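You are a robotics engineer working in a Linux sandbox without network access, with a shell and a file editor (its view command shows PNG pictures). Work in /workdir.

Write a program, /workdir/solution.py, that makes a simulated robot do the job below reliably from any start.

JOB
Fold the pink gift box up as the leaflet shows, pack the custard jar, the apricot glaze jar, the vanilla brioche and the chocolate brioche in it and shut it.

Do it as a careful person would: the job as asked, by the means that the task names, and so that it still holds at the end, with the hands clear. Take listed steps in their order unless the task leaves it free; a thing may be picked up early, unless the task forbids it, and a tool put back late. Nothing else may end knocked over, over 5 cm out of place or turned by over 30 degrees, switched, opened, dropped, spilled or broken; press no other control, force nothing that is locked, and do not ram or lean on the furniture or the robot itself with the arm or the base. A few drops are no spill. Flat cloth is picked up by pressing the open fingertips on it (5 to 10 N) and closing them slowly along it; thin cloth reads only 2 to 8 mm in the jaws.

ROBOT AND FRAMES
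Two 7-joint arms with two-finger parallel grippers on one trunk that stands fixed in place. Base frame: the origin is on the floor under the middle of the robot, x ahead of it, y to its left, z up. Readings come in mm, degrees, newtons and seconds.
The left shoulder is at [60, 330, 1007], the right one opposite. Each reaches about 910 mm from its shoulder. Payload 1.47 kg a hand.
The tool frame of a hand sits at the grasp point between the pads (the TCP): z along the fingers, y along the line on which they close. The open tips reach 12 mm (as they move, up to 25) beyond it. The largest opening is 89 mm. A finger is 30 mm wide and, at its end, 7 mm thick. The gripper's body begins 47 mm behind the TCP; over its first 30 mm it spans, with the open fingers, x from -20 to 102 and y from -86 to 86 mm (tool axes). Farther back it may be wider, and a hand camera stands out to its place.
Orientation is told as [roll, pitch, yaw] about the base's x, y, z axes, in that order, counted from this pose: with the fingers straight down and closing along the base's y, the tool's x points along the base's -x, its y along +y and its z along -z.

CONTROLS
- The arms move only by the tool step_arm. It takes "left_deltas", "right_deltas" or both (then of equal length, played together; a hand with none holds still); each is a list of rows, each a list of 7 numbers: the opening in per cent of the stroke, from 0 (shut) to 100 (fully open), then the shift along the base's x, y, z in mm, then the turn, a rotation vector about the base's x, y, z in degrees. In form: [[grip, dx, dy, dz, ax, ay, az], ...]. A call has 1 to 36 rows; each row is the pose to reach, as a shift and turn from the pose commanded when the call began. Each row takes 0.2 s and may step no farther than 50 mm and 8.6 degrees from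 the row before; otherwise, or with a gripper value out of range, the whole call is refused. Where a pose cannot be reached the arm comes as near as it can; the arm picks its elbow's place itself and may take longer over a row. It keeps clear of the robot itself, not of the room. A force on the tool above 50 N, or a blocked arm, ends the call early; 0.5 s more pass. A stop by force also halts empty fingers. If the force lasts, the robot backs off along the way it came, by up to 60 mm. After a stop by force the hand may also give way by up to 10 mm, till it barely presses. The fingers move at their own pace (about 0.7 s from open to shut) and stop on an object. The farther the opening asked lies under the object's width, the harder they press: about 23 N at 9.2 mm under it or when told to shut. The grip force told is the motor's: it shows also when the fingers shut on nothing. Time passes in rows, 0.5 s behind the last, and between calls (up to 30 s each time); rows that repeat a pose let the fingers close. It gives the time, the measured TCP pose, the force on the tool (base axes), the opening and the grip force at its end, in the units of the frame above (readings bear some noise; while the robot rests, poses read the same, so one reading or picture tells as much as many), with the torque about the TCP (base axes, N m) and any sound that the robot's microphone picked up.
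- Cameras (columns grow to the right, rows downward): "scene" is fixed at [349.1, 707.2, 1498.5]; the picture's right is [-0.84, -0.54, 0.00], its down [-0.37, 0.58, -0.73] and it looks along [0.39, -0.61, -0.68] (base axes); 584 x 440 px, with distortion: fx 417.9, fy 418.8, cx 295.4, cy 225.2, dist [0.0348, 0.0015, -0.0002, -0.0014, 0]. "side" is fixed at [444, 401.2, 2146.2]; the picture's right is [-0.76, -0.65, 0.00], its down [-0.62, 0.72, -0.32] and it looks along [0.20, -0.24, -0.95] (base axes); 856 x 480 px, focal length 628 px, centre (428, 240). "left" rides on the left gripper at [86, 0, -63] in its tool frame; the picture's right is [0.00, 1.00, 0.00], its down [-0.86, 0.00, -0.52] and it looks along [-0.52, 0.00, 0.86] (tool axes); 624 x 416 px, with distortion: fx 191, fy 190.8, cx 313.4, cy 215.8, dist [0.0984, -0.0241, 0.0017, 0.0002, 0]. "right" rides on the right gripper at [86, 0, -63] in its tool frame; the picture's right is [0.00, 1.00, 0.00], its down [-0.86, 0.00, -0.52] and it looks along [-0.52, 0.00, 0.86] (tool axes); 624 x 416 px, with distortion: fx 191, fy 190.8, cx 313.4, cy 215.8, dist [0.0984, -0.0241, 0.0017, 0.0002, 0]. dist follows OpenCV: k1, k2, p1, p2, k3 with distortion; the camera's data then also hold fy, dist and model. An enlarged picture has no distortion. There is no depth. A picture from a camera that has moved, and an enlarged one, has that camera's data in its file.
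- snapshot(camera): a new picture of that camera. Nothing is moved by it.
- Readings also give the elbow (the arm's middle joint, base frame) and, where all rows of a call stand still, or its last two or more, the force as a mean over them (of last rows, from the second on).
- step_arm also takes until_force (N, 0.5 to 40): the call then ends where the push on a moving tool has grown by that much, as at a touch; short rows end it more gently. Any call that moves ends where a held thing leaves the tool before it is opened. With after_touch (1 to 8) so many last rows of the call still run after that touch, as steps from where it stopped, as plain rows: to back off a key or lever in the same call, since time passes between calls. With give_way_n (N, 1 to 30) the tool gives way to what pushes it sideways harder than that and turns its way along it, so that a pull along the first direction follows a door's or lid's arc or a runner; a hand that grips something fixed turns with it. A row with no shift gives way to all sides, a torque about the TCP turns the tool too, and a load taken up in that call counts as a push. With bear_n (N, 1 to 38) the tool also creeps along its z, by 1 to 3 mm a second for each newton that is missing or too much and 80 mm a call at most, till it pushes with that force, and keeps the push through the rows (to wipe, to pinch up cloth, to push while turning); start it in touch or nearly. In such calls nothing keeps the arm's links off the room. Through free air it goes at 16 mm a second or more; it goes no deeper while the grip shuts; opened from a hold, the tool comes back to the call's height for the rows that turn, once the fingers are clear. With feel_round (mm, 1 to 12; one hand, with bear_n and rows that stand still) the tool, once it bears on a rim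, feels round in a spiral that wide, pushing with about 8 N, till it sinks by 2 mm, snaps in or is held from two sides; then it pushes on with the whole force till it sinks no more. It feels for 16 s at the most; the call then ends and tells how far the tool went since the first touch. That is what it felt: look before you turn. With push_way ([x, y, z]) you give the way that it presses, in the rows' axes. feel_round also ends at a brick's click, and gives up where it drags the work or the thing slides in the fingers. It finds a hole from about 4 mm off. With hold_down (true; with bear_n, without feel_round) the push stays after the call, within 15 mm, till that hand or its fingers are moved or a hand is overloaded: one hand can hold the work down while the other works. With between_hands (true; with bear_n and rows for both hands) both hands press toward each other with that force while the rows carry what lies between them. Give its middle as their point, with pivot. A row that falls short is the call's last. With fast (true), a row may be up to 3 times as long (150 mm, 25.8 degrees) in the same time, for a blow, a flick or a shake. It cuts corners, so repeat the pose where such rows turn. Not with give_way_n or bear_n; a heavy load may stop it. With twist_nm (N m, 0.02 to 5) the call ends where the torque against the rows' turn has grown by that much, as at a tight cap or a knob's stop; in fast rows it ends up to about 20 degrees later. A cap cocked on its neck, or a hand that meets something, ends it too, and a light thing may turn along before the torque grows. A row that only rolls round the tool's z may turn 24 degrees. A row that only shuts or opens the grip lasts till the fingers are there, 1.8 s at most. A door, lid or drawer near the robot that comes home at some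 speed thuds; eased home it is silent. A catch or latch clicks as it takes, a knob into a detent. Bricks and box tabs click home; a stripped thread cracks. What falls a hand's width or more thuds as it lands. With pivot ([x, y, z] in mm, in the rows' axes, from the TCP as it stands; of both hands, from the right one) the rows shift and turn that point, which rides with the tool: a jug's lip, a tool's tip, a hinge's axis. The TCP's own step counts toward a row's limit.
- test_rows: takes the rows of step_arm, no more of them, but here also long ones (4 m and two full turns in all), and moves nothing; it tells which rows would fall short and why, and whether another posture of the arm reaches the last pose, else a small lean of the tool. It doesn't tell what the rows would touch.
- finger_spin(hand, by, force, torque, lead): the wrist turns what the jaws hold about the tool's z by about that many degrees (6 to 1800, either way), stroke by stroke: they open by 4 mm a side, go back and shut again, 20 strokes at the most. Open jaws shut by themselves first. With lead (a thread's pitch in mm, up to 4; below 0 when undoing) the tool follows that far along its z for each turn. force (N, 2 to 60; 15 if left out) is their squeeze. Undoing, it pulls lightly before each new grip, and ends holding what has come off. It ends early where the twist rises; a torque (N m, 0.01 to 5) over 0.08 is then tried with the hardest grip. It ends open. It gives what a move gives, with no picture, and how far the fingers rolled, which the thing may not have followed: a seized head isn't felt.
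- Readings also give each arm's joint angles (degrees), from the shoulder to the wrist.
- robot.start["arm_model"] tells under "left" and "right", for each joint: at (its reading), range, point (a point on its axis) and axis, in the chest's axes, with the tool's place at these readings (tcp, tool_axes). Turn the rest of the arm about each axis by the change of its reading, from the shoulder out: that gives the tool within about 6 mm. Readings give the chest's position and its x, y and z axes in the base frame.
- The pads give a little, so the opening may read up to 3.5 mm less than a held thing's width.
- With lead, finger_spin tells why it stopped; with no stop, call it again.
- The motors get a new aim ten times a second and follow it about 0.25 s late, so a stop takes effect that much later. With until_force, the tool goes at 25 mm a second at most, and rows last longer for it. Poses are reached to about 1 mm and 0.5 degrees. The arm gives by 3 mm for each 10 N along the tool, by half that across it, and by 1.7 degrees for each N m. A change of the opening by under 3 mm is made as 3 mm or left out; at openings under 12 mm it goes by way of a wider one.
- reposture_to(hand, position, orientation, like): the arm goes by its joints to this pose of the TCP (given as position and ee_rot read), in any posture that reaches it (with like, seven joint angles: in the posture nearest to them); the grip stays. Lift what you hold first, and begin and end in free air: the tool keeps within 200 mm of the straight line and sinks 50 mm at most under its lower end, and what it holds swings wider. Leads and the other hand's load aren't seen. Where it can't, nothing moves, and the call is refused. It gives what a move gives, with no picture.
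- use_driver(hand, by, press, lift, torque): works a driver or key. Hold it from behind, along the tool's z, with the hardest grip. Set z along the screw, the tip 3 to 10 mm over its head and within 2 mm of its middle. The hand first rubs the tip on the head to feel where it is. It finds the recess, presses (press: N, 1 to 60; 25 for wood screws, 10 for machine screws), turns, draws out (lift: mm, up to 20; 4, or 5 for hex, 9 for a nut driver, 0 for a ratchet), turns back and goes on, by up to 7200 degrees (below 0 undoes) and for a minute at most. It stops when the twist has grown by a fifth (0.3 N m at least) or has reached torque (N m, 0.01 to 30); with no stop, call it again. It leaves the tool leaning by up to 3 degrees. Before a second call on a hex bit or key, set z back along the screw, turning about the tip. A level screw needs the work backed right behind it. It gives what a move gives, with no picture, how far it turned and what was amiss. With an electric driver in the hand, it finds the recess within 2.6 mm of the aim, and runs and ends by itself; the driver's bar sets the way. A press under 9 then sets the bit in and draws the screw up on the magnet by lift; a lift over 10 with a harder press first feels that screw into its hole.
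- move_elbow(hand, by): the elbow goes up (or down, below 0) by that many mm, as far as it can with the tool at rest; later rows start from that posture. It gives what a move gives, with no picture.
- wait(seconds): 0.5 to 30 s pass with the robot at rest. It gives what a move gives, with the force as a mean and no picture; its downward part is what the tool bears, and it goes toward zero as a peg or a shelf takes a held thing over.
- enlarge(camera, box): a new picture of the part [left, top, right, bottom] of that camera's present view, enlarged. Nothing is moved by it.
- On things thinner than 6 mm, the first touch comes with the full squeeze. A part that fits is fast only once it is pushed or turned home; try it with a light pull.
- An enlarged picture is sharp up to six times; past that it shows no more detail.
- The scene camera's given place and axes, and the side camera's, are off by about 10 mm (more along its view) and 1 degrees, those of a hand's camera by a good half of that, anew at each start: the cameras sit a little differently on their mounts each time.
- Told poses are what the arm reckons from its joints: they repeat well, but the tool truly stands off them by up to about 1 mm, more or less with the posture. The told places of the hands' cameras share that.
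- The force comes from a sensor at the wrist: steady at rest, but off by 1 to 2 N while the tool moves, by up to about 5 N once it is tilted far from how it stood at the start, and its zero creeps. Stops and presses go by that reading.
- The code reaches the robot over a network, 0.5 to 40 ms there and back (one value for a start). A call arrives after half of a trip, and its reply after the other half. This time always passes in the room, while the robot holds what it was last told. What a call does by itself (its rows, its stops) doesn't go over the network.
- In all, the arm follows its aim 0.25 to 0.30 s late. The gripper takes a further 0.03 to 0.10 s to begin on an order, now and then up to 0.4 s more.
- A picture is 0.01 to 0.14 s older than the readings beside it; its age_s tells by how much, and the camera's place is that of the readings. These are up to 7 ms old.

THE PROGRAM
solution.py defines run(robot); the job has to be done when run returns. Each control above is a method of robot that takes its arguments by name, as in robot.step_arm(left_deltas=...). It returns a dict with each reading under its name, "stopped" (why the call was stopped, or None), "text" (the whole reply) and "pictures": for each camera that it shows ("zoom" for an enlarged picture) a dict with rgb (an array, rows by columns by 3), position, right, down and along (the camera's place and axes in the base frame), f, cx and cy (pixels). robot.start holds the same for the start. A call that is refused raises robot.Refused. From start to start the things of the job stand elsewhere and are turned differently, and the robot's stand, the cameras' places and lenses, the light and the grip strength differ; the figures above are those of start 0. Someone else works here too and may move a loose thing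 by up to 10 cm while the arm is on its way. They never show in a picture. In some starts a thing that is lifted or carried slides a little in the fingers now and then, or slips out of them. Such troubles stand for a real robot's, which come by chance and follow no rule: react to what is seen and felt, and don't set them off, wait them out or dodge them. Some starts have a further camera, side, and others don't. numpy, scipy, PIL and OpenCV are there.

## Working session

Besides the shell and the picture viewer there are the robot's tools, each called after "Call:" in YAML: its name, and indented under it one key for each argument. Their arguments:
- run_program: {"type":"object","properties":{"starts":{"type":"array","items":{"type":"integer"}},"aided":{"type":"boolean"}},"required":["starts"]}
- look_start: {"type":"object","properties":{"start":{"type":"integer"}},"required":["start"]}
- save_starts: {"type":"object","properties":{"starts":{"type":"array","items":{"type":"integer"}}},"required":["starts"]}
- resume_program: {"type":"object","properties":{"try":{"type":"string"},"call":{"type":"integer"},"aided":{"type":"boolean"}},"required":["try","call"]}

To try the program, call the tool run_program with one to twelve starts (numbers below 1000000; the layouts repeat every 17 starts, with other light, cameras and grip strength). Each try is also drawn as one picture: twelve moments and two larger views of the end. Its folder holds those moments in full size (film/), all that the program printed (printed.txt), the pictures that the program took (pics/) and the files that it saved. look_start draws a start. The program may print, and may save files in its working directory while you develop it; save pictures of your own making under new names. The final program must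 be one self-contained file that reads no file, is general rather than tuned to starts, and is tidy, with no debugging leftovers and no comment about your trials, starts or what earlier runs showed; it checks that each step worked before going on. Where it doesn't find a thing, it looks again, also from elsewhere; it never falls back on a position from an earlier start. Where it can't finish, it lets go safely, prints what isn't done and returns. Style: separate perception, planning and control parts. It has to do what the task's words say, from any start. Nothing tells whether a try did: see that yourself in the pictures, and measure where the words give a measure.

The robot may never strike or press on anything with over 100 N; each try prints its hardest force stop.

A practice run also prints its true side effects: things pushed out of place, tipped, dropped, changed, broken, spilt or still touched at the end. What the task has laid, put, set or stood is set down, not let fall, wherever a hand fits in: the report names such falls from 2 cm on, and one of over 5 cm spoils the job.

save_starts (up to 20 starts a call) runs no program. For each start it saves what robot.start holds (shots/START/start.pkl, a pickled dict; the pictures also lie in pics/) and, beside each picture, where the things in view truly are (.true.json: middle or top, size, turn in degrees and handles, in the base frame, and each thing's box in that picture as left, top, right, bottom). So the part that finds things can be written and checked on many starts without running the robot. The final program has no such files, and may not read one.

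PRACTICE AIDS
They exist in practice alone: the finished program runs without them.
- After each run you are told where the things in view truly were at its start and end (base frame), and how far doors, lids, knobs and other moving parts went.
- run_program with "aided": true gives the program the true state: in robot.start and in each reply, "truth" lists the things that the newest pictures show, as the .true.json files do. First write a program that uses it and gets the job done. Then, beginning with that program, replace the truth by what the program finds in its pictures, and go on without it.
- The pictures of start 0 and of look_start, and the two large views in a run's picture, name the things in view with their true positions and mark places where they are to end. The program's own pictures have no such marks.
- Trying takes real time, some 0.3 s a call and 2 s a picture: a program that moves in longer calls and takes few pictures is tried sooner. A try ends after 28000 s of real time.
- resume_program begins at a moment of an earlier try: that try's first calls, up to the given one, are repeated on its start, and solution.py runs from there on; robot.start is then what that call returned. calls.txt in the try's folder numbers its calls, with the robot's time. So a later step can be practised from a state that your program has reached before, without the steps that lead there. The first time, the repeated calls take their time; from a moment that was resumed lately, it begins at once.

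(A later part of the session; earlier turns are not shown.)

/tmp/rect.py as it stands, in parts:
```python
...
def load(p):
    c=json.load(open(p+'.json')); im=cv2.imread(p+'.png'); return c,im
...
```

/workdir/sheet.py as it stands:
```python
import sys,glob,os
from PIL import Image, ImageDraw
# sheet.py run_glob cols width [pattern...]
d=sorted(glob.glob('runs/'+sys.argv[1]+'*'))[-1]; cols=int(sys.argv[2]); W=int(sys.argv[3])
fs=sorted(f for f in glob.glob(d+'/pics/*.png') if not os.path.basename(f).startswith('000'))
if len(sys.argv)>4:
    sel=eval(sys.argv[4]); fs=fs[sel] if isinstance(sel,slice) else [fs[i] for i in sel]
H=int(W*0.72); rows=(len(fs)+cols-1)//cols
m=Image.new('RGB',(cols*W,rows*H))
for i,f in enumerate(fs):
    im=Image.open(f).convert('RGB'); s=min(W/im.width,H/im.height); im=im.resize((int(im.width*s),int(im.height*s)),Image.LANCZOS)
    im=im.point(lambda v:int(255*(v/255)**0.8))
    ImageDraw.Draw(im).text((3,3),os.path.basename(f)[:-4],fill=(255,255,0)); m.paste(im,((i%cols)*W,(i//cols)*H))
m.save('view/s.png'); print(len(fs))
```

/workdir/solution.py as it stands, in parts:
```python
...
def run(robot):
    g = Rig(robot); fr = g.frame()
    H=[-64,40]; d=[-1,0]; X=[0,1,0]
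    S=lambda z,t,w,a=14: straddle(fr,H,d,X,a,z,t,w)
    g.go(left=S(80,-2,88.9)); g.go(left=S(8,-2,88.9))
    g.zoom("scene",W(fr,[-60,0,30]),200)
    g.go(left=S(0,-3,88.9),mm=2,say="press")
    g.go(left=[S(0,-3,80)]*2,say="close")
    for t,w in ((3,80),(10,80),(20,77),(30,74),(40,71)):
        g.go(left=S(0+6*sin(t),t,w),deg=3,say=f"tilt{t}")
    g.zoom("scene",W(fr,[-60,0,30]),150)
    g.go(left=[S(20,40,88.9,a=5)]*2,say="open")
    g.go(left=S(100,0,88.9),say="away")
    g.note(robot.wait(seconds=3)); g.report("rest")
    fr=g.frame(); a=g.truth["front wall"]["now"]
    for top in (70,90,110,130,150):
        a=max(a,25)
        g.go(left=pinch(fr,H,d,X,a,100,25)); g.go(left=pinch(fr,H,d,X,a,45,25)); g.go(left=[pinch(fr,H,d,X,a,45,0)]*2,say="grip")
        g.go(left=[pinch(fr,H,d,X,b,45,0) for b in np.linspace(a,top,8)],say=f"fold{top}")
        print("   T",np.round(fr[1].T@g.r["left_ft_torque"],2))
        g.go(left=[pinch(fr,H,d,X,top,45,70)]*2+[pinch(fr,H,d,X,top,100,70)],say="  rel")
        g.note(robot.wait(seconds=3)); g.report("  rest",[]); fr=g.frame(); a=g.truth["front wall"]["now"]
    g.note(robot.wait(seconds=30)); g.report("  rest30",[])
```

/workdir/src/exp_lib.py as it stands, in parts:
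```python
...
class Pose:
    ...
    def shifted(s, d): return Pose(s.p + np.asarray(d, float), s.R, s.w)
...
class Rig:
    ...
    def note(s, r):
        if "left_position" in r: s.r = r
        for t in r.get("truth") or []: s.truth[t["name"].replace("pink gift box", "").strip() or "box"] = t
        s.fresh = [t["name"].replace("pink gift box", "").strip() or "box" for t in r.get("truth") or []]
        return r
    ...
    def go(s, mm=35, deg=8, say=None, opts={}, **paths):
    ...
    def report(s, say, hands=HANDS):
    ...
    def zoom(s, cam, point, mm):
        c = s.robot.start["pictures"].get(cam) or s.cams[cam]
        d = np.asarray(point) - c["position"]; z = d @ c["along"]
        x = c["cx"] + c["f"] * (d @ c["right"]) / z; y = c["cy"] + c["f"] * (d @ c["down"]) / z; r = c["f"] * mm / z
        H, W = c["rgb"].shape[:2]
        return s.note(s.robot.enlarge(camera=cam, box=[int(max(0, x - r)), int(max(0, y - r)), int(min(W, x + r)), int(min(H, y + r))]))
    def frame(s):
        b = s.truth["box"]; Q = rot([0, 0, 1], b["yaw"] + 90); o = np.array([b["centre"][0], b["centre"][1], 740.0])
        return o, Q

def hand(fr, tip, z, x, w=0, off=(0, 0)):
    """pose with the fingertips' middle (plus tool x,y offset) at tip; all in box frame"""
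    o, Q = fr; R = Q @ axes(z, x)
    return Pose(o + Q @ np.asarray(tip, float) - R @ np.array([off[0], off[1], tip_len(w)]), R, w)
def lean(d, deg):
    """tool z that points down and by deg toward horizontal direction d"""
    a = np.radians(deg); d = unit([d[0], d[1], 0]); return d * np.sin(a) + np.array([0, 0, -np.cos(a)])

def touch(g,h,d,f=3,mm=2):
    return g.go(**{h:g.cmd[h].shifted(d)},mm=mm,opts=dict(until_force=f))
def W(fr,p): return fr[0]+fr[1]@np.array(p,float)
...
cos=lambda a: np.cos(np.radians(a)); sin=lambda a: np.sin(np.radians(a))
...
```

Call:
run_program:
  starts: [0]
  aided: true

```text
start 0: the program ran to its end; ended at 128 s after 48 calls; force stops 0; side effects: none; picture: runs/010_start0/film.png
truly, at the start (base frame, mm): pink gift box middle [562.0, 131.0, 741.0], turned -84.0 degrees; custard jar middle [673.0, -223.0, 774.0], turned -175.0 degrees; pink gift box inside top [566.0, 132.0, 743.0], turned -84.0 degrees; apricot glaze jar middle [771.0, -304.0, 774.0], turned -175.0 degrees; vanilla brioche middle [762.0, -215.0, 774.0], turned 5.0 degrees; chocolate brioche middle [681.0, -313.0, 774.0], turned 5.0 degrees; pink gift box front wall middle [463.0, 121.0, 741.0], turned to 0.0 degrees (shut 90.0, open 0.0); pink gift box right front ear middle [477.0, -7.0, 741.0], turned to 0.0 degrees (shut 90.0, open 0.0); pink gift box left front ear middle [451.0, 249.0, 741.0], turned to -0.0 degrees (shut 90.0, open 0.0); pink gift box right outer wall middle [576.0, -7.0, 741.0], turned to 0.0 degrees (shut 90.0, open 0.0); pink gift box left outer wall middle [548.0, 270.0, 741.0], turned to 0.0 degrees (shut 90.0, open 0.0); pink gift box right wall top middle [580.0, -46.0, 741.0], turned to 0.0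 degrees (shut 90.0, open 0.0); pink gift box back wall middle [661.0, 141.0, 741.0], turned to -0.0 degrees (shut 90.0, open 0.0); pink gift box left wall top middle [544.0, 308.0, 741.0], turned to 0.0 degrees (shut 90.0, open 0.0); pink gift box right inner wall middle [584.0, -84.0, 741.0], turned to 0.0 degrees (shut 90.0, open 0.0); pink gift box right back ear middle [673.0, 13.0, 741.0], turned to 0.0 degrees (shut 90.0, open 0.0)
truly, at the end (base frame, mm): pink gift box middle [604.0, 134.0, 742.0], turned -86.0 degrees; custard jar middle [673.0, -223.0, 774.0], turned -175.0 degrees; pink gift box inside top [608.0, 134.0, 743.0], turned -86.0 degrees; apricot glaze jar middle [771.0, -304.0, 774.0], turned -175.0 degrees; vanilla brioche middle [762.0, -215.0, 774.0], turned 5.0 degrees; chocolate brioche middle [681.0, -313.0, 774.0], turned 5.0 degrees; pink gift box front wall middle [505.0, 126.0, 742.0], turned to 0.0 degrees (shut 90.0, open 0.0); pink gift box left outer wall middle [593.0, 273.0, 742.0], turned to 0.0 degrees (shut 90.0, open 0.0); pink gift box left front ear middle [496.0, 255.0, 742.0], turned to 0.0 degrees (shut 90.0, open 0.0); pink gift box back wall middle [703.0, 142.0, 741.0], turned to -0.0 degrees (shut 90.0, open 0.0); pink gift box left wall top middle [590.0, 311.0, 742.0], turned to 0.0 degrees (shut 90.0, open 0.0); pink gift box left back ear middle [691.0, 270.0, 742.0], turned to 0.1 degrees (shut 90.0, open 0.0); pink gift box left inner wall middle [587.0, 349.0, 742.0], turned to 0.0 degrees (shut 90.0, open 0.0); pink gift box right outer wall middle [615.0, -5.0, 742.0], turned to 0.0 degrees (shut 90.0, open 0.0); pink gift box right front ear middle [516.0, -2.0, 742.0], turned to 0.0 degrees (shut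 90.0, open 0.0); pink gift box right back ear middle [712.0, 13.0, 742.0], turned to 0.0 degrees (shut 90.0, open 0.0)
truly, parts that move: pink gift box front wall turns from 90 (shut) to 0 (open) degrees: 0 at the start, -2.5 to 1.2 on the way, 0 at the end; pink gift box right front ear turns from 90 (shut) to 0 (open) degrees: 0 at the start, 0 to 0 on the way, 0 at the end; pink gift box left front ear turns from 90 (shut) to 0 (open) degrees: -0 at the start, -0 to -0 on the way, 0 at the end; pink gift box right outer wall turns from 90 (shut) to 0 (open) degrees: 0 at the start, -0.2 to 0 on the way, 0 at the end; pink gift box left outer wall turns from 90 (shut) to 0 (open) degrees: 0 at the start, -0.2 to 0 on the way, 0 at the end; pink gift box right wall top turns from 90 (shut) to 0 (open) degrees: 0 at the start, 0 to 0 on the way, 0 at the end; pink gift box back wall turns from 90 (shut) to 0 (open) degrees: -0 at the start, -0 to 0.1 on the way, -0 at the end; pink gift box left wall top turns from 90 (shut) to 0 (open) degrees: 0 at the start, 0 to 0 on the way, 0 at the end
 | 566,131,742 y-84 t0 
tilt40 #12 lF(-0.3,-0.6,2.2) w71.8 g0.1 rF(0.0,0.0,0.0) | 564,131,741 y-84 t0 
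open #14 lF(-0.1,0.1,-0.1) rF(0.1,-0.1,0.1) | 564,132,742 y-84 t0 
away #15 lF(-0.1,-0.1,-0.2) rF(-0.0,-0.2,-0.1) | 564,132,742 y-84 t0 
rest #16 lF(0.0,0.0,-0.2) rF(-0.0,-0.1,-0.1) | 564,132,742 y-84 t0 
grip #19 lF(0.1,-0.1,0.4) rF(-0.0,-0.1,0.0) | 572,132,742 y-85 t0 
fold70 #20 lF(0.2,-0.3,0.1) rF(0.2,-0.1,0.0) | 572,132,742 y-85 t0 
   T [0.   0.03 0.01]
  rel #21 lF(0.2,-0.0,0.1) rF(-0.0,-0.2,-0.1) | 572,132,742 y-85 t0 
  rest #22 lF(-0.0,-0.2,0.1) rF(0.1,-0.3,0.0) | 572,132,742 y-85 t0 
grip #25 lF(-0.2,0.0,0.2) rF(0.0,0.0,-0.1) | 580,132,742 y-85 t0 
fold90 #26 lF(0.3,-0.2,0.3) e(1.2,-0.9,-0.9) rF(-0.1,-0.2,-0.1) | 580,132,742 y-85 t0 
   T [0.03 0.03 0.  ]
  rel #27 lF(-0.1,-0.2,0.1) rF(-0.0,-0.1,-0.1) | 580,132,742 y-85 t0 
  rest #28 lF(-0.2,-0.1,0.0) rF(-0.0,-0.2,-0.2) | 580,132,742 y-85 t0 
grip #31 lF(-0.1,-0.2,0.3) rF(0.1,-0.0,-0.1) | 588,133,742 y-85 t0 
fold110 #32 lF(0.1,-0.3,-0.3) rF(-0.0,-0.1,-0.1) | 588,133,742 y-85 t0 
   T [0.06 0.01 0.  ]
  rel #33 lF(-0.0,-0.2,0.0) rF(-0.2,-0.2,-0.2) | 588,133,742 y-85 t0 
  rest #34 lF(-0.1,0.0,0.0) rF(-0.1,-0.2,-0.2) | 588,133,742 y-85 t0 
grip #37 lF(-0.1,0.0,0.1) rF(-0.1,-0.1,0.0) | 597,133,742 y-85 t0 
fold130 #39 lF(-0.0,-0.1,-0.1) rF(0.1,-0.2,0.0) | 597,133,742 y-85 t0 
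   T [ 0.08  0.   -0.01]
   ! left hand out of reach, approached as far as the arm can: row 4 (row 4: the arm is stretched; short by 7.0 mm and 0.0 degrees)
  rel #40 lF(0.2,-0.0,-0.5) e(-3.7,-0.3,-4.8) rF(0.1,-0.1,-0.1) | 597,133,742 y-85 t0 
  rest #41 lF(0.1,-0.1,-0.1) rF(0.1,-0.0,0.0) | 597,133,742 y-85 t0 
grip #44 lF(-0.0,-0.3,0.3) e(-4.2,-0.5,-5.4) rF(0.1,-0.1,0.0) | 603,133,742 y-85 t0 
   ! left hand out of reach, approached as far as the arm can: row 20 (row 20: the arm is stretched; short by 4.0 mm and 3.0 degrees)
   ! left hand out of reach, approached as far as the arm can: row 1 (row 1: the arm is stretched; short by 7.0 mm and 6.0 degrees)
fold150 #46 lF(0.1,-0.2,0.0) e(-15.3,-0.2,8.6) rF(-0.1,-0.3,-0.1) | 603,133,742 y-85 t0 
   T [ 0.09 -0.01 -0.01]
   ! left hand out of reach, approached as far as the arm can: row 3 (row 3: the arm is stretched; short by 21.0 mm and 0.0 degrees)
  rel #47 lF(-0.1,-0.2,0.0) e(-57.7,-1.4,-15.3) rF(-0.0,-0.2,0.0) | 604,134,742 y-86 t0 
  rest #48 lF(-0.1,-0.1,0.1) rF(-0.1,-0.2,0.0) | 604,134,742 y-86 t0 
  rest30 #49 lF(0.1,-0.1,0.1) rF(-0.1,-0.2,0.2) | 604,134,742 y-86 t0
```

```bash
cd /workdir; head -7 runs/010_start0/printed.txt; rm view/s.png; python3 sheet.py 010 2 584
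```

```text
press #6 lF(0.2,1.5,4.4) e(1.5,-0.2,2.0) rF(-0.1,-0.1,0.0) | 562,131,741 y-84 t0 
close #7 lF(0.0,-0.6,3.5) e(0.6,-0.6,2.2) w81.2 g2.6 rF(-0.0,-0.1,-0.1) | 567,131,742 y-84 t0 
   ! stopped in row 3 (left hand): the held thing left the tool; the commanded pose is now the measured one
tilt3 #8 lF(0.5,0.0,0.9) rF(-0.1,-0.1,0.0) | 567,131,742 y-84 t0 
tilt10 #9 lF(0.2,0.3,3.5) e(1.7,-0.4,1.9) rF(-0.1,-0.1,0.1) | 567,131,742 y-84 t0 
tilt20 #10 lF(0.8,-0.3,2.9) e(1.2,-0.2,1.8) w78.0 g0.7 rF(0.1,-0.1,-0.1) | 567,131,741 y-84 t0 
tilt30 #11 lF(0.2,-0.5,2.4) e(1.3,-0.5,1.2) rF(-0.2,-0.1,0.2) | 566,131,742 y-84 t0 
2
```

View /workdir/view/s.png

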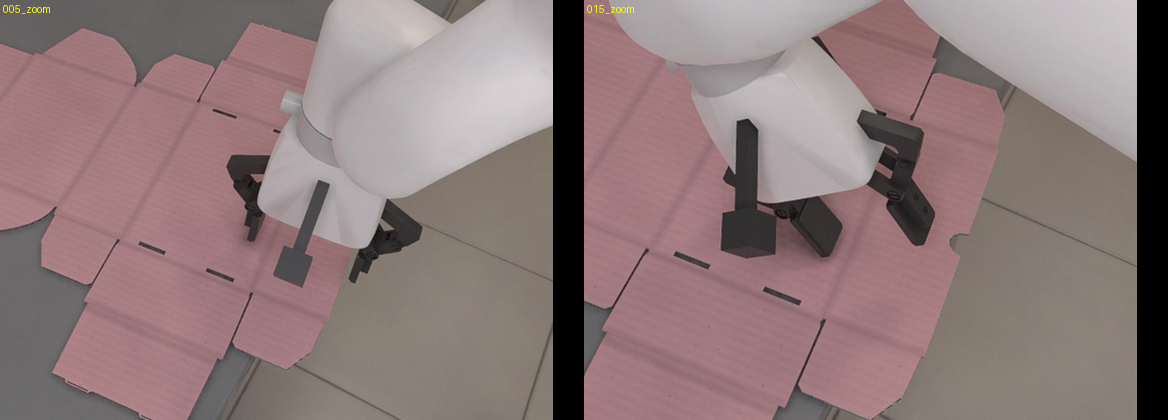

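```bash
cd /workdir; cat > /tmp/e6.py <<'E'
def run(robot):
    g = Rig(robot); fr = g.frame()
    Rh = lambda z: hand(fr,[30,-40,z],lean([0.5,1],30),[0,-1,0],60)
    def Lh(u,z,l=50,v=50): return hand(fr,[u,v,z],lean([1,0],l),[1,0,0])
    g.go(left=Lh(-170,120)); g.go(right=Rh(100))
    g.go(left=[Lh(-170,-32),Lh(-128,-32)],right=Rh(25),say="near")
    touch(g,"right",[0,0,-30],3); g.go(right=g.cmd["right"].shifted([0,0,-6]),mm=3,say="press")
    g.zoom("scene",W(fr,[-60,0,30]),200)
    def edge(a,l,s):
        E=np.array([-64-70*cos(a),70*sin(a)]); zz=np.array([sin(l),-cos(l)]); n=np.array([cos(l),sin(l)])
        p=E+s*zz-16*n; return Lh(p[0],p[1],l)
    def mv(pts,say):
        g.go(left=pts,mm=8); g.note(robot.wait(seconds=1)); g.report(say)
    for a in (-3,3,6,12,20): mv(edge(a,50,20),f"lift{a}")
    mv(edge(0,50,20),"back")
    for a in (20,30,40): mv(edge(a,50,20),f"lift{a}")
    mv([edge(20,50,20),edge(0,50,20)],"back")
    def at(a,r=58,l=50):
        n=np.array([cos(l),sin(l)]); p=np.array([-64-r*cos(a)-1.5*sin(a),1.5+r*sin(a)-1.5*cos(a)])-14*n
        return Lh(p[0],p[1],l)
    for top in (60,90,110,130):
        mv([edge(20,50,20),edge(40,50,15)]+[at(a) for a in np.arange(50,top+1,10)],f"fold{top}")
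        if top==90: g.zoom("scene",W(fr,[-60,0,30]),200)
        mv([at(a) for a in np.arange(top,49,-10)]+[edge(40,50,15),edge(20,50,20)],"  back")
    g.note(robot.wait(seconds=30)); g.report("  rest30",[])
    g.zoom("scene",W(fr,[-60,0,30]),200)
E
cat src/exp_lib.py /tmp/e6.py > solution.py
```

```text
(no output)
```

Call:
run_program:
  starts: [0]
  aided: true

```text
start 0: the program ran to its end; ended at 121 s after 49 calls; force stops 0; side effects: giftbox is still touched; picture: runs/011_start0/film.png
truly, at the start (base frame, mm): pink gift box middle [562.0, 131.0, 741.0], turned -84.0 degrees; custard jar middle [673.0, -223.0, 774.0], turned -175.0 degrees; pink gift box inside top [566.0, 132.0, 743.0], turned -84.0 degrees; apricot glaze jar middle [771.0, -304.0, 774.0], turned -175.0 degrees; vanilla brioche middle [762.0, -215.0, 774.0], turned 5.0 degrees; chocolate brioche middle [681.0, -313.0, 774.0], turned 5.0 degrees; pink gift box front wall middle [463.0, 121.0, 741.0], turned to 0.0 degrees (shut 90.0, open 0.0); pink gift box right front ear middle [477.0, -7.0, 741.0], turned to 0.0 degrees (shut 90.0, open 0.0); pink gift box left front ear middle [451.0, 249.0, 741.0], turned to -0.0 degrees (shut 90.0, open 0.0); pink gift box right outer wall middle [576.0, -7.0, 741.0], turned to 0.0 degrees (shut 90.0, open 0.0); pink gift box left outer wall middle [548.0, 270.0, 741.0], turned to 0.0 degrees (shut 90.0, open 0.0); pink gift box right wall top middle [580.0, -46.0, 741.0], turned to 0.0 degrees (shut 90.0, open 0.0); pink gift box back wall middle [661.0, 141.0, 741.0], turned to -0.0 degrees (shut 90.0, open 0.0); pink gift box left wall top middle [544.0, 308.0, 741.0], turned to 0.0 degrees (shut 90.0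, open 0.0); pink gift box right inner wall middle [584.0, -84.0, 741.0], turned to 0.0 degrees (shut 90.0, open 0.0); pink gift box right back ear middle [673.0, 13.0, 741.0], turned to 0.0 degrees (shut 90.0, open 0.0)
truly, at the end (base frame, mm): pink gift box middle [581.0, 128.0, 741.0], turned -89.0 degrees; custard jar middle [673.0, -223.0, 774.0], turned -175.0 degrees; pink gift box inside top [585.0, 128.0, 743.0], turned -89.0 degrees; apricot glaze jar middle [771.0, -304.0, 774.0], turned -175.0 degrees; vanilla brioche middle [762.0, -215.0, 774.0], turned 5.0 degrees; chocolate brioche middle [681.0, -313.0, 774.0], turned 5.0 degrees; pink gift box front wall middle [482.0, 127.0, 742.0], turned to 0.4 degrees (shut 90.0, open 0.0); pink gift box right outer wall middle [582.0, -11.0, 742.0], turned to 0.1 degrees (shut 90.0, open 0.0); pink gift box back wall middle [681.0, 129.0, 741.0], turned to -0.0 degrees (shut 90.0, open 0.0); pink gift box left front ear middle [482.0, 256.0, 742.0], turned to -0.0 degrees (shut 90.0, open 0.0); pink gift box right back ear middle [680.0, 0.0, 742.0], turned to 1.0 degrees (shut 90.0, open 0.0); pink gift box right wall top middle [583.0, -50.0, 742.0], turned to -0.0 degrees (shut 90.0, open 0.0); pink gift box right front ear middle [484.0, -2.0, 742.0], turned to -0.0 degrees (shut 90.0, open 0.0); pink gift box right inner wall middle [583.0, -88.0, 742.0], turned to -0.0 degrees (shut 90.0, open 0.0); pink gift box left outer wall middle [580.0, 267.0, 742.0], turned to 0.0 degrees (shut 90.0, open 0.0); pink gift box lid middle [778.0, 130.0, 742.0], turned to 0.0 degrees (shut 90.0, open 0.0)
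truly, parts that move: pink gift box front wall turns from 90 (shut) to 0 (open) degrees: 0 at the start, 0 to 6.6 on the way, 0.4 at the end; pink gift box right front ear turns from 90 (shut) to 0 (open) degrees: 0 at the start, 0 to 0 on the way, -0 at the end; pink gift box left front ear turns from 90 (shut) to 0 (open) degrees: -0 at the start, -0 to -0 on the way, -0 at the end; pink gift box right outer wall turns from 90 (shut) to 0 (open) degrees: 0 at the start, 0 to 0.8 on the way, 0.1 at the end; pink gift box left outer wall turns from 90 (shut) to 0 (open) degrees: 0 at the start, 0 to 0 on the way, 0 at the end; pink gift box right wall top turns from 90 (shut) to 0 (open) degrees: 0 at the start, 0 to 0 on the way, -0 at the end; pink gift box back wall turns from 90 (shut) to 0 (open) degrees: -0 at the start, -0 to 5.9 on the way, -0 at the end; pink gift box left wall top turns from 90 (shut) to 0 (open) degrees: 0 at the start, 0 to 0 on the way, -0 at the end
near #6 lF(-0.1,0.2,0.4) rF(-0.0,-0.2,-0.2) | 562,131,741 y-84 t0 
press #8 lF(-0.1,0.0,0.4) rF(-2.7,-0.2,7.4) e(-0.7,0.2,4.5) w60.9 g1.6 | 562,131,741 y-84 t0 
lift-3 #11 lF(0.2,-0.0,0.3) rF(-3.2,-0.1,7.5) e(-0.4,0.2,4.3) w61.2 g2.1 | 562,131,741 y-84 t0 
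lift3 #13 lF(0.2,-0.1,0.3) rF(-2.7,0.2,6.7) e(-0.2,0.3,3.8) w60.9 g2.0 | 564,131,741 y-84 t0 
lift6 #15 lF(-0.4,0.1,0.4) rF(-1.9,0.4,5.3) e(-0.1,-0.1,3.1) w60.9 g1.4 | 566,131,741 y-85 t0 FW=2
lift12 #17 lF(-0.3,0.0,-0.6) rF(-0.9,0.6,3.8) e(0.1,-0.3,2.1) w60.9 g0.1 | 569,131,741 y-86 t0 FW=6
lift20 #19 lF(-0.4,-0.2,0.2) rF(-0.4,0.4,3.2) e(0.4,-0.5,1.7) w61.2 g0.4 | 573,130,744 y-86 t2 BW=2 FW=7
back #21 lF(-0.1,0.0,0.3) rF(0.6,-0.4,2.0) w60.9 g0.1 | 573,130,741 y-87 t0 
lift20 #23 lF(-0.9,0.3,0.4) rF(0.4,-0.1,2.6) w61.2 g0.0 | 575,130,743 y-87 t2 BW=2 FW=6
lift30 #25 lF(-0.5,0.1,-1.3) rF(0.6,-0.0,2.8) w61.6 g0.0 | 579,129,747 y-88 t4 BW=4 FW=6
lift40 #27 lF(-0.6,0.3,-0.8) rF(1.3,-0.4,2.1) w61.6 g0.0 | 584,127,751 y-90 t6 BW=6 FW=7
back #29 lF(0.1,-0.2,0.4) rF(0.6,-0.0,2.0) w60.9 g0.1 | 581,128,741 y-89 t0 
fold60 #31 lF(-0.0,-0.1,0.1) rF(0.4,-0.1,2.0) w60.9 g0.1 | 581,128,741 y-89 t0 
  back #33 lF(-0.3,0.1,0.2) rF(0.4,-0.0,2.1) w60.9 g0.1 | 581,128,741 y-89 t0 
fold90 #35 lF(0.1,0.1,0.3) rF(0.3,-0.1,2.0) w60.9 g0.1 | 581,128,741 y-89 t0 
  back #38 lF(0.2,0.1,0.3) rF(0.3,-0.1,2.1) w60.9 g0.1 | 581,128,741 y-89 t0 
fold110 #40 lF(-0.1,-0.1,-0.1) rF(0.3,-0.1,2.1) w60.9 g0.1 | 581,128,741 y-89 t0 
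  back #42 lF(-0.1,0.0,0.1) rF(0.3,-0.2,2.0) w60.9 g0.1 | 581,128,741 y-89 t0 
fold130 #45 lF(-0.2,0.0,0.3) rF(0.3,-0.2,2.1) w60.9 g0.0 | 581,128,741 y-89 t0 
  back #48 lF(0.0,0.0,0.2) rF(0.2,-0.1,2.2) w60.9 g0.1 | 581,128,741 y-89 t0 
  rest30 #49 lF(0.1,-0.0,0.3) rF(0.2,-0.2,2.2) | 581,128,741 y-89 t0
```

```bash
cd /workdir; rm view/s.png; python3 sheet.py 011 3 584; ls runs/011_start0/film; sed -n 1,30p runs/011_start0/calls.txt | tr '\n' ';'
```

```text
3
00_0s.png
01_8s.png
02_21s.png
03_27s.png
04_39s.png
05_45s.png
06_58s.png
07_63s.png
08_75s.png
09_81s.png
10_121s.png
11_121s.png
1 4.6 s step_arm;2 7.5 s step_arm;3 12.1 s step_arm;4 16.0 s step_arm;5 18.0 s step_arm;6 19.8 s step_arm;7 20.7 s step_arm;8 20.7 s enlarge;9 21.4 s step_arm;10 22.9 s wait;11 23.7 s step_arm;12 25.2 s wait;13 25.9 s step_arm;14 27.4 s wait;15 28.1 s step_arm;16 29.7 s wait;17 30.6 s step_arm;18 32.1 s wait;19 33.4 s step_arm;20 34.9 s wait;21 36.3 s step_arm;22 37.8 s wait;23 38.7 s step_arm;24 40.2 s wait;25 41.1 s step_arm;26 42.6 s wait;27 44.8 s step_arm;28 46.3 s wait;29 49.2 s step_arm;30 50.7 s wait;
```

View /workdir/view/s.png

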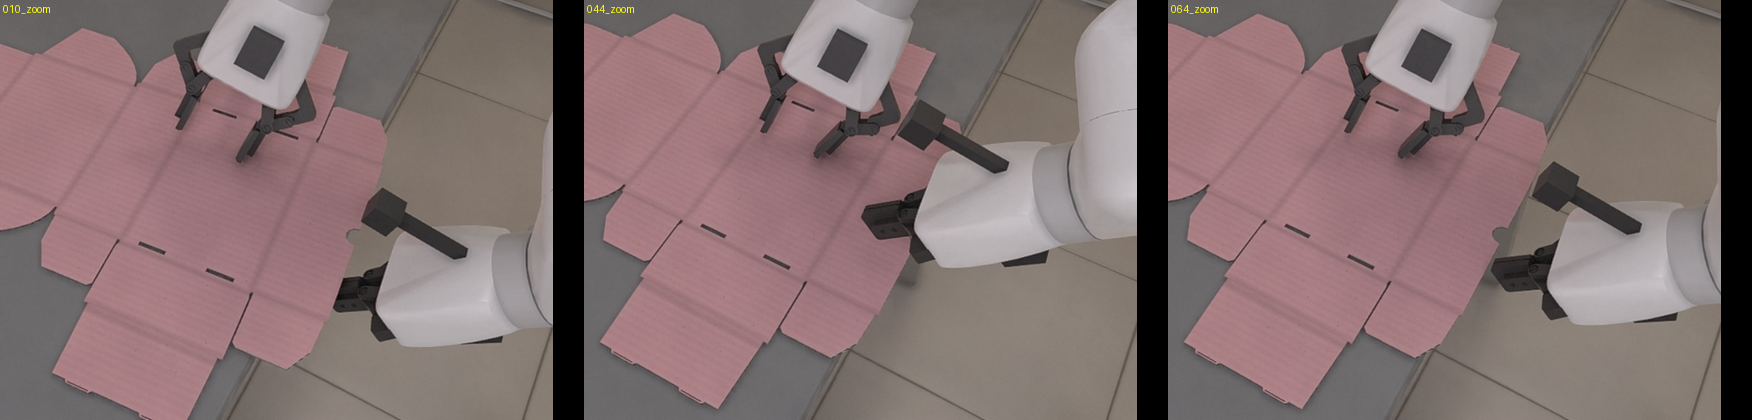

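```bash
cd /workdir; python3 -c "
from PIL import Image
m=Image.new('RGB',(1400,500))
for i,n in enumerate(('010','064')):
    im=Image.open(f'runs/011_start0/pics/{n}_zoom.png').convert('RGB').crop((165,90,305,190)).resize((700,500),Image.LANCZOS).point(lambda v:int(255*(v/255)**0.6)); m.paste(im,(700*i,0))
m.save('view/s.png')"
```

```text
(no output)
```

View /workdir/view/s.png

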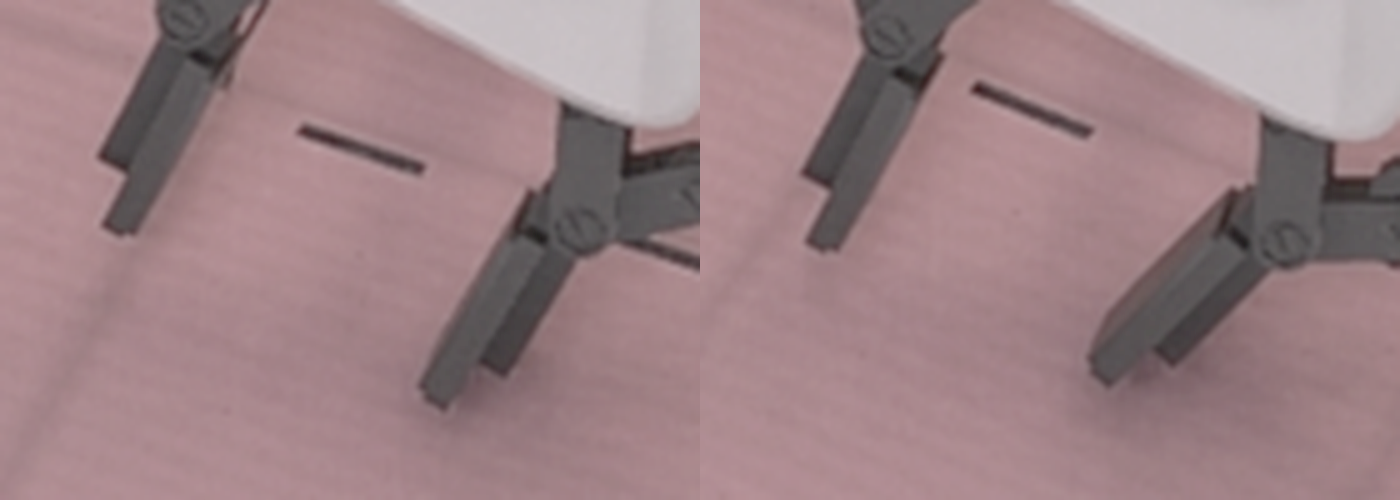

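```bash
cd /workdir
cat > /tmp/e7.py <<'E'
def run(robot):
    g = Rig(robot); fr = g.frame()
    Rh = lambda z,u=-30: hand(fr,[u,-30,z],lean([0,1],30),[1,0,0],0)
    def Lh(u,z,l=50,v=30): return hand(fr,[u,v,z],lean([1,0],l),[1,0,0])
    g.go(left=Lh(-170,120)); g.go(right=Rh(100))
    g.go(left=[Lh(-170,-32),Lh(-128,-32)],right=Rh(15))
    g.go(right=Rh(-3),mm=3,say="press")
    g.zoom("scene",W(fr,[-60,0,30]),200)
    def edge(a,l,s):
        E=np.array([-64-70*cos(a),70*sin(a)]); zz=np.array([sin(l),-cos(l)]); n=np.array([cos(l),sin(l)])
        p=E+s*zz-16*n; return Lh(p[0],p[1],l)
    def mv(pts,say):
        g.go(left=pts,mm=8); g.note(robot.wait(seconds=1)); g.report(say,["left"])
    for a in (6,12,20): mv(edge(a,50,20),f"lift{a}")
    mv(edge(0,50,20),"back")
    for a in (20,30,40): mv(edge(a,50,20),f"lift{a}")
    mv([edge(20,50,20),edge(0,50,20)],"back")
    def at(a,r=58,l=50):
        n=np.array([cos(l),sin(l)]); p=np.array([-64-r*cos(a)-1.5*sin(a),1.5+r*sin(a)-1.5*cos(a)])-14*n
        return Lh(p[0],p[1],l)
    for top in (60,90,110,130):
        if top==110:
            g.go(right=[Rh(15),Rh(15,15)]); g.go(right=Rh(-5,15),mm=3)
        mv([edge(20,50,20),edge(40,50,15)]+[at(a) for a in np.arange(50,top+1,10)],f"fold{top}")
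        if top==90: g.zoom("scene",W(fr,[-60,0,30]),200)
        mv([at(a) for a in np.arange(top,49,-10)]+[edge(40,50,15),edge(20,50,20)],"  back")
    g.note(robot.wait(seconds=30)); g.report("  rest30",[])
    g.zoom("scene",W(fr,[-60,0,30]),200)
E
cat src/exp_lib.py /tmp/e7.py > solution.py
```

```text
(no output)
```

Call:
run_program:
  starts: [0]
  aided: true

```text
start 0: the program ran to its end; ended at 117 s after 46 calls; force stops 0; side effects: giftbox is still touched; picture: runs/012_start0/film.png
truly, at the start (base frame, mm): pink gift box middle [562.0, 131.0, 741.0], turned -84.0 degrees; custard jar middle [673.0, -223.0, 774.0], turned -175.0 degrees; pink gift box inside top [566.0, 132.0, 743.0], turned -84.0 degrees; apricot glaze jar middle [771.0, -304.0, 774.0], turned -175.0 degrees; vanilla brioche middle [762.0, -215.0, 774.0], turned 5.0 degrees; chocolate brioche middle [681.0, -313.0, 774.0], turned 5.0 degrees; pink gift box front wall middle [463.0, 121.0, 741.0], turned to 0.0 degrees (shut 90.0, open 0.0); pink gift box right front ear middle [477.0, -7.0, 741.0], turned to 0.0 degrees (shut 90.0, open 0.0); pink gift box left front ear middle [451.0, 249.0, 741.0], turned to -0.0 degrees (shut 90.0, open 0.0); pink gift box right outer wall middle [576.0, -7.0, 741.0], turned to 0.0 degrees (shut 90.0, open 0.0); pink gift box left outer wall middle [548.0, 270.0, 741.0], turned to 0.0 degrees (shut 90.0, open 0.0); pink gift box right wall top middle [580.0, -46.0, 741.0], turned to 0.0 degrees (shut 90.0, open 0.0); pink gift box back wall middle [661.0, 141.0, 741.0], turned to -0.0 degrees (shut 90.0, open 0.0); pink gift box left wall top middle [544.0, 308.0, 741.0], turned to 0.0 degrees (shut 90.0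, open 0.0); pink gift box right inner wall middle [584.0, -84.0, 741.0], turned to 0.0 degrees (shut 90.0, open 0.0); pink gift box right back ear middle [673.0, 13.0, 741.0], turned to 0.0 degrees (shut 90.0, open 0.0)
truly, at the end (base frame, mm): pink gift box middle [569.0, 133.0, 741.0], turned -86.0 degrees; custard jar middle [673.0, -223.0, 774.0], turned -175.0 degrees; pink gift box inside top [572.0, 133.0, 743.0], turned -86.0 degrees; apricot glaze jar middle [771.0, -304.0, 774.0], turned -175.0 degrees; vanilla brioche middle [762.0, -215.0, 774.0], turned 5.0 degrees; chocolate brioche middle [681.0, -313.0, 774.0], turned 5.0 degrees; pink gift box front wall middle [490.0, 127.0, 774.0], turned to 66.1 degrees (shut 90.0, open 0.0); pink gift box back wall middle [668.0, 140.0, 741.0], turned to 0.0 degrees (shut 90.0, open 0.0); pink gift box right outer wall middle [579.0, -6.0, 742.0], turned to 0.0 degrees (shut 90.0, open 0.0); pink gift box right back ear middle [676.0, 12.0, 742.0], turned to 0.0 degrees (shut 90.0, open 0.0); pink gift box right front ear middle [501.0, -2.0, 773.0], turned to 0.0 degrees (shut 90.0, open 0.0); pink gift box left front ear middle [481.0, 255.0, 773.0], turned to 0.0 degrees (shut 90.0, open 0.0); pink gift box right wall top middle [582.0, -45.0, 742.0], turned to -0.0 degrees (shut 90.0, open 0.0); pink gift box right inner wall middle [585.0, -83.0, 742.0], turned to -0.0 degrees (shut 90.0, open 0.0); pink gift box left outer wall middle [558.0, 271.0, 741.0], turned to -0.0 degrees (shut 90.0, open 0.0); pink gift box lid middle [765.0, 148.0, 741.0], turned to -0.0 degrees (shut 90.0, open 0.0)
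truly, parts that move: pink gift box front wall turns from 90 (shut) to 0 (open) degrees: 0 at the start, 0 to 122.6 on the way, 66.1 at the end; pink gift box right front ear turns from 90 (shut) to 0 (open) degrees: 0 at the start, 0 to 0 on the way, 0 at the end; pink gift box left front ear turns from 90 (shut) to 0 (open) degrees: -0 at the start, -0 to -0 on the way, 0 at the end; pink gift box right outer wall turns from 90 (shut) to 0 (open) degrees: 0 at the start, 0 to 0 on the way, 0 at the end; pink gift box left outer wall turns from 90 (shut) to 0 (open) degrees: 0 at the start, 0 to 0 on the way, -0 at the end; pink gift box right wall top turns from 90 (shut) to 0 (open) degrees: 0 at the start, 0 to 0 on the way, -0 at the end; pink gift box back wall turns from 90 (shut) to 0 (open) degrees: -0 at the start, -0 to -0 on the way, 0 at the end; pink gift box left wall top turns from 90 (shut) to 0 (open) degrees: 0 at the start, 0 to 0 on the way, 0 at the end
press #7 lF(-0.1,0.1,0.5) rF(-4.4,-2.3,12.0) e(0.8,0.5,7.2) | 563,132,741 y-84 t0 
lift6 #10 lF(-0.8,0.1,-0.7) rF(-3.4,-1.8,11.7) | 563,132,741 y-84 t0 FW=4
lift12 #12 lF(-1.5,1.2,-2.2) rF(-2.1,-1.1,11.2) | 564,132,741 y-84 t0 FW=9
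lift20 #14 lF(-2.1,0.7,-3.0) rF(-0.6,-0.2,9.9) | 565,132,741 y-84 t0 FW=17
back #16 lF(-0.1,0.0,0.6) rF(-0.5,-0.2,9.8) | 565,132,741 y-84 t0 FW=4
lift20 #18 lF(-2.6,0.2,-2.9) rF(0.0,0.2,9.5) | 566,132,741 y-85 t0 FW=16
lift30 #20 lF(-3.4,0.4,-2.5) e(-1.6,0.4,-0.8) rF(0.8,0.4,9.2) | 566,132,741 y-85 t0 FW=25
lift40 #22 lF(-3.8,0.4,-1.8) e(-1.8,-0.1,-0.8) rF(1.5,0.4,8.9) | 567,132,741 y-85 t0 FW=35
back #24 lF(0.1,-0.0,0.3) rF(1.4,0.5,9.0) | 567,132,741 y-85 t0 FW=15
fold60 #26 lF(-2.5,0.4,-2.7) rF(1.8,0.5,8.9) | 567,132,741 y-85 t0 FW=56
  back #28 lF(0.1,-0.0,0.1) rF(1.7,0.6,8.8) | 567,132,741 y-85 t0 FW=27
fold90 #30 lF(-3.6,-0.4,1.3) e(-0.7,-0.2,1.9) rF(1.9,0.5,8.8) | 567,132,741 y-85 t0 FW=84
  back #33 lF(-0.1,0.1,0.2) rF(1.9,0.5,8.9) | 567,132,741 y-85 t0 FW=44
fold110 #37 lF(-2.9,-0.9,2.0) e(-0.6,-0.9,1.3) rF(-0.9,-1.5,10.9) | 568,133,741 y-86 t0 FW=102
  back #39 lF(-0.2,-0.1,0.3) rF(-0.9,-1.5,10.9) | 568,133,741 y-86 t0 FW=54
fold130 #42 lF(-1.9,-1.3,2.5) rF(-0.6,-1.4,10.8) | 568,133,741 y-86 t0 FW=123
  back #45 lF(-0.0,-0.1,0.5) rF(-0.7,-1.4,10.9) | 568,133,741 y-86 t0 FW=66
  rest30 #46 lF(-0.0,-0.1,0.4) rF(-0.6,-1.2,10.8) | 569,133,741 y-86 t0 FW=66
```

```bash
cd /workdir
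cat > /tmp/maps.py <<'E'
import json,numpy as np,cv2,glob
def proj(c,P):
    d=P-np.array(c['position']); x=d@np.array(c['right']); y=d@np.array(c['down']); z=d@np.array(c['along'])
    return np.stack([c['cx']+c['f']*x/z, c['cy']+c.get('fy',c['f'])*y/z],-1)
S=0.26
xs,ys=np.meshgrid(np.arange(1150,0,-1/S),np.arange(750,-560,-1/S),indexing='ij')
P=np.stack([xs,ys,np.full_like(xs,741)],-1)
tiles=[]
for s in range(17):
    c=json.load(open(f'shots/{s}/pics/000_side.json')); im=cv2.imread(f'shots/{s}/pics/000_side.png')
    q=proj(c,P).astype(np.float32); w=cv2.remap(im,q[...,0],q[...,1],cv2.INTER_LINEAR)
    px=lambda x,y:(int((750-y)*S),int((1150-x)*S))
    for sy,col in ((330,(0,255,0)),(-330,(0,255,255))):
        cv2.circle(w,px(60,sy),4,col,-1); cv2.circle(w,px(60,sy),int(721*S),col,1)
    cv2.line(w,px(0,0),px(1150,0),(255,255,255),1); cv2.line(w,px(400,750),px(400,-560),(255,255,255),1)
    cv2.putText(w,str(s),(5,20),0,0.7,(0,255,255),2); tiles.append(w)
tiles+= [np.zeros_like(w)]*3
cv2.imwrite('view/s.png',np.vstack([np.hstack(tiles[i*5:i*5+5]) for i in range(4)]))
E
python3 /tmp/maps.py
```

```text
(no output)
```

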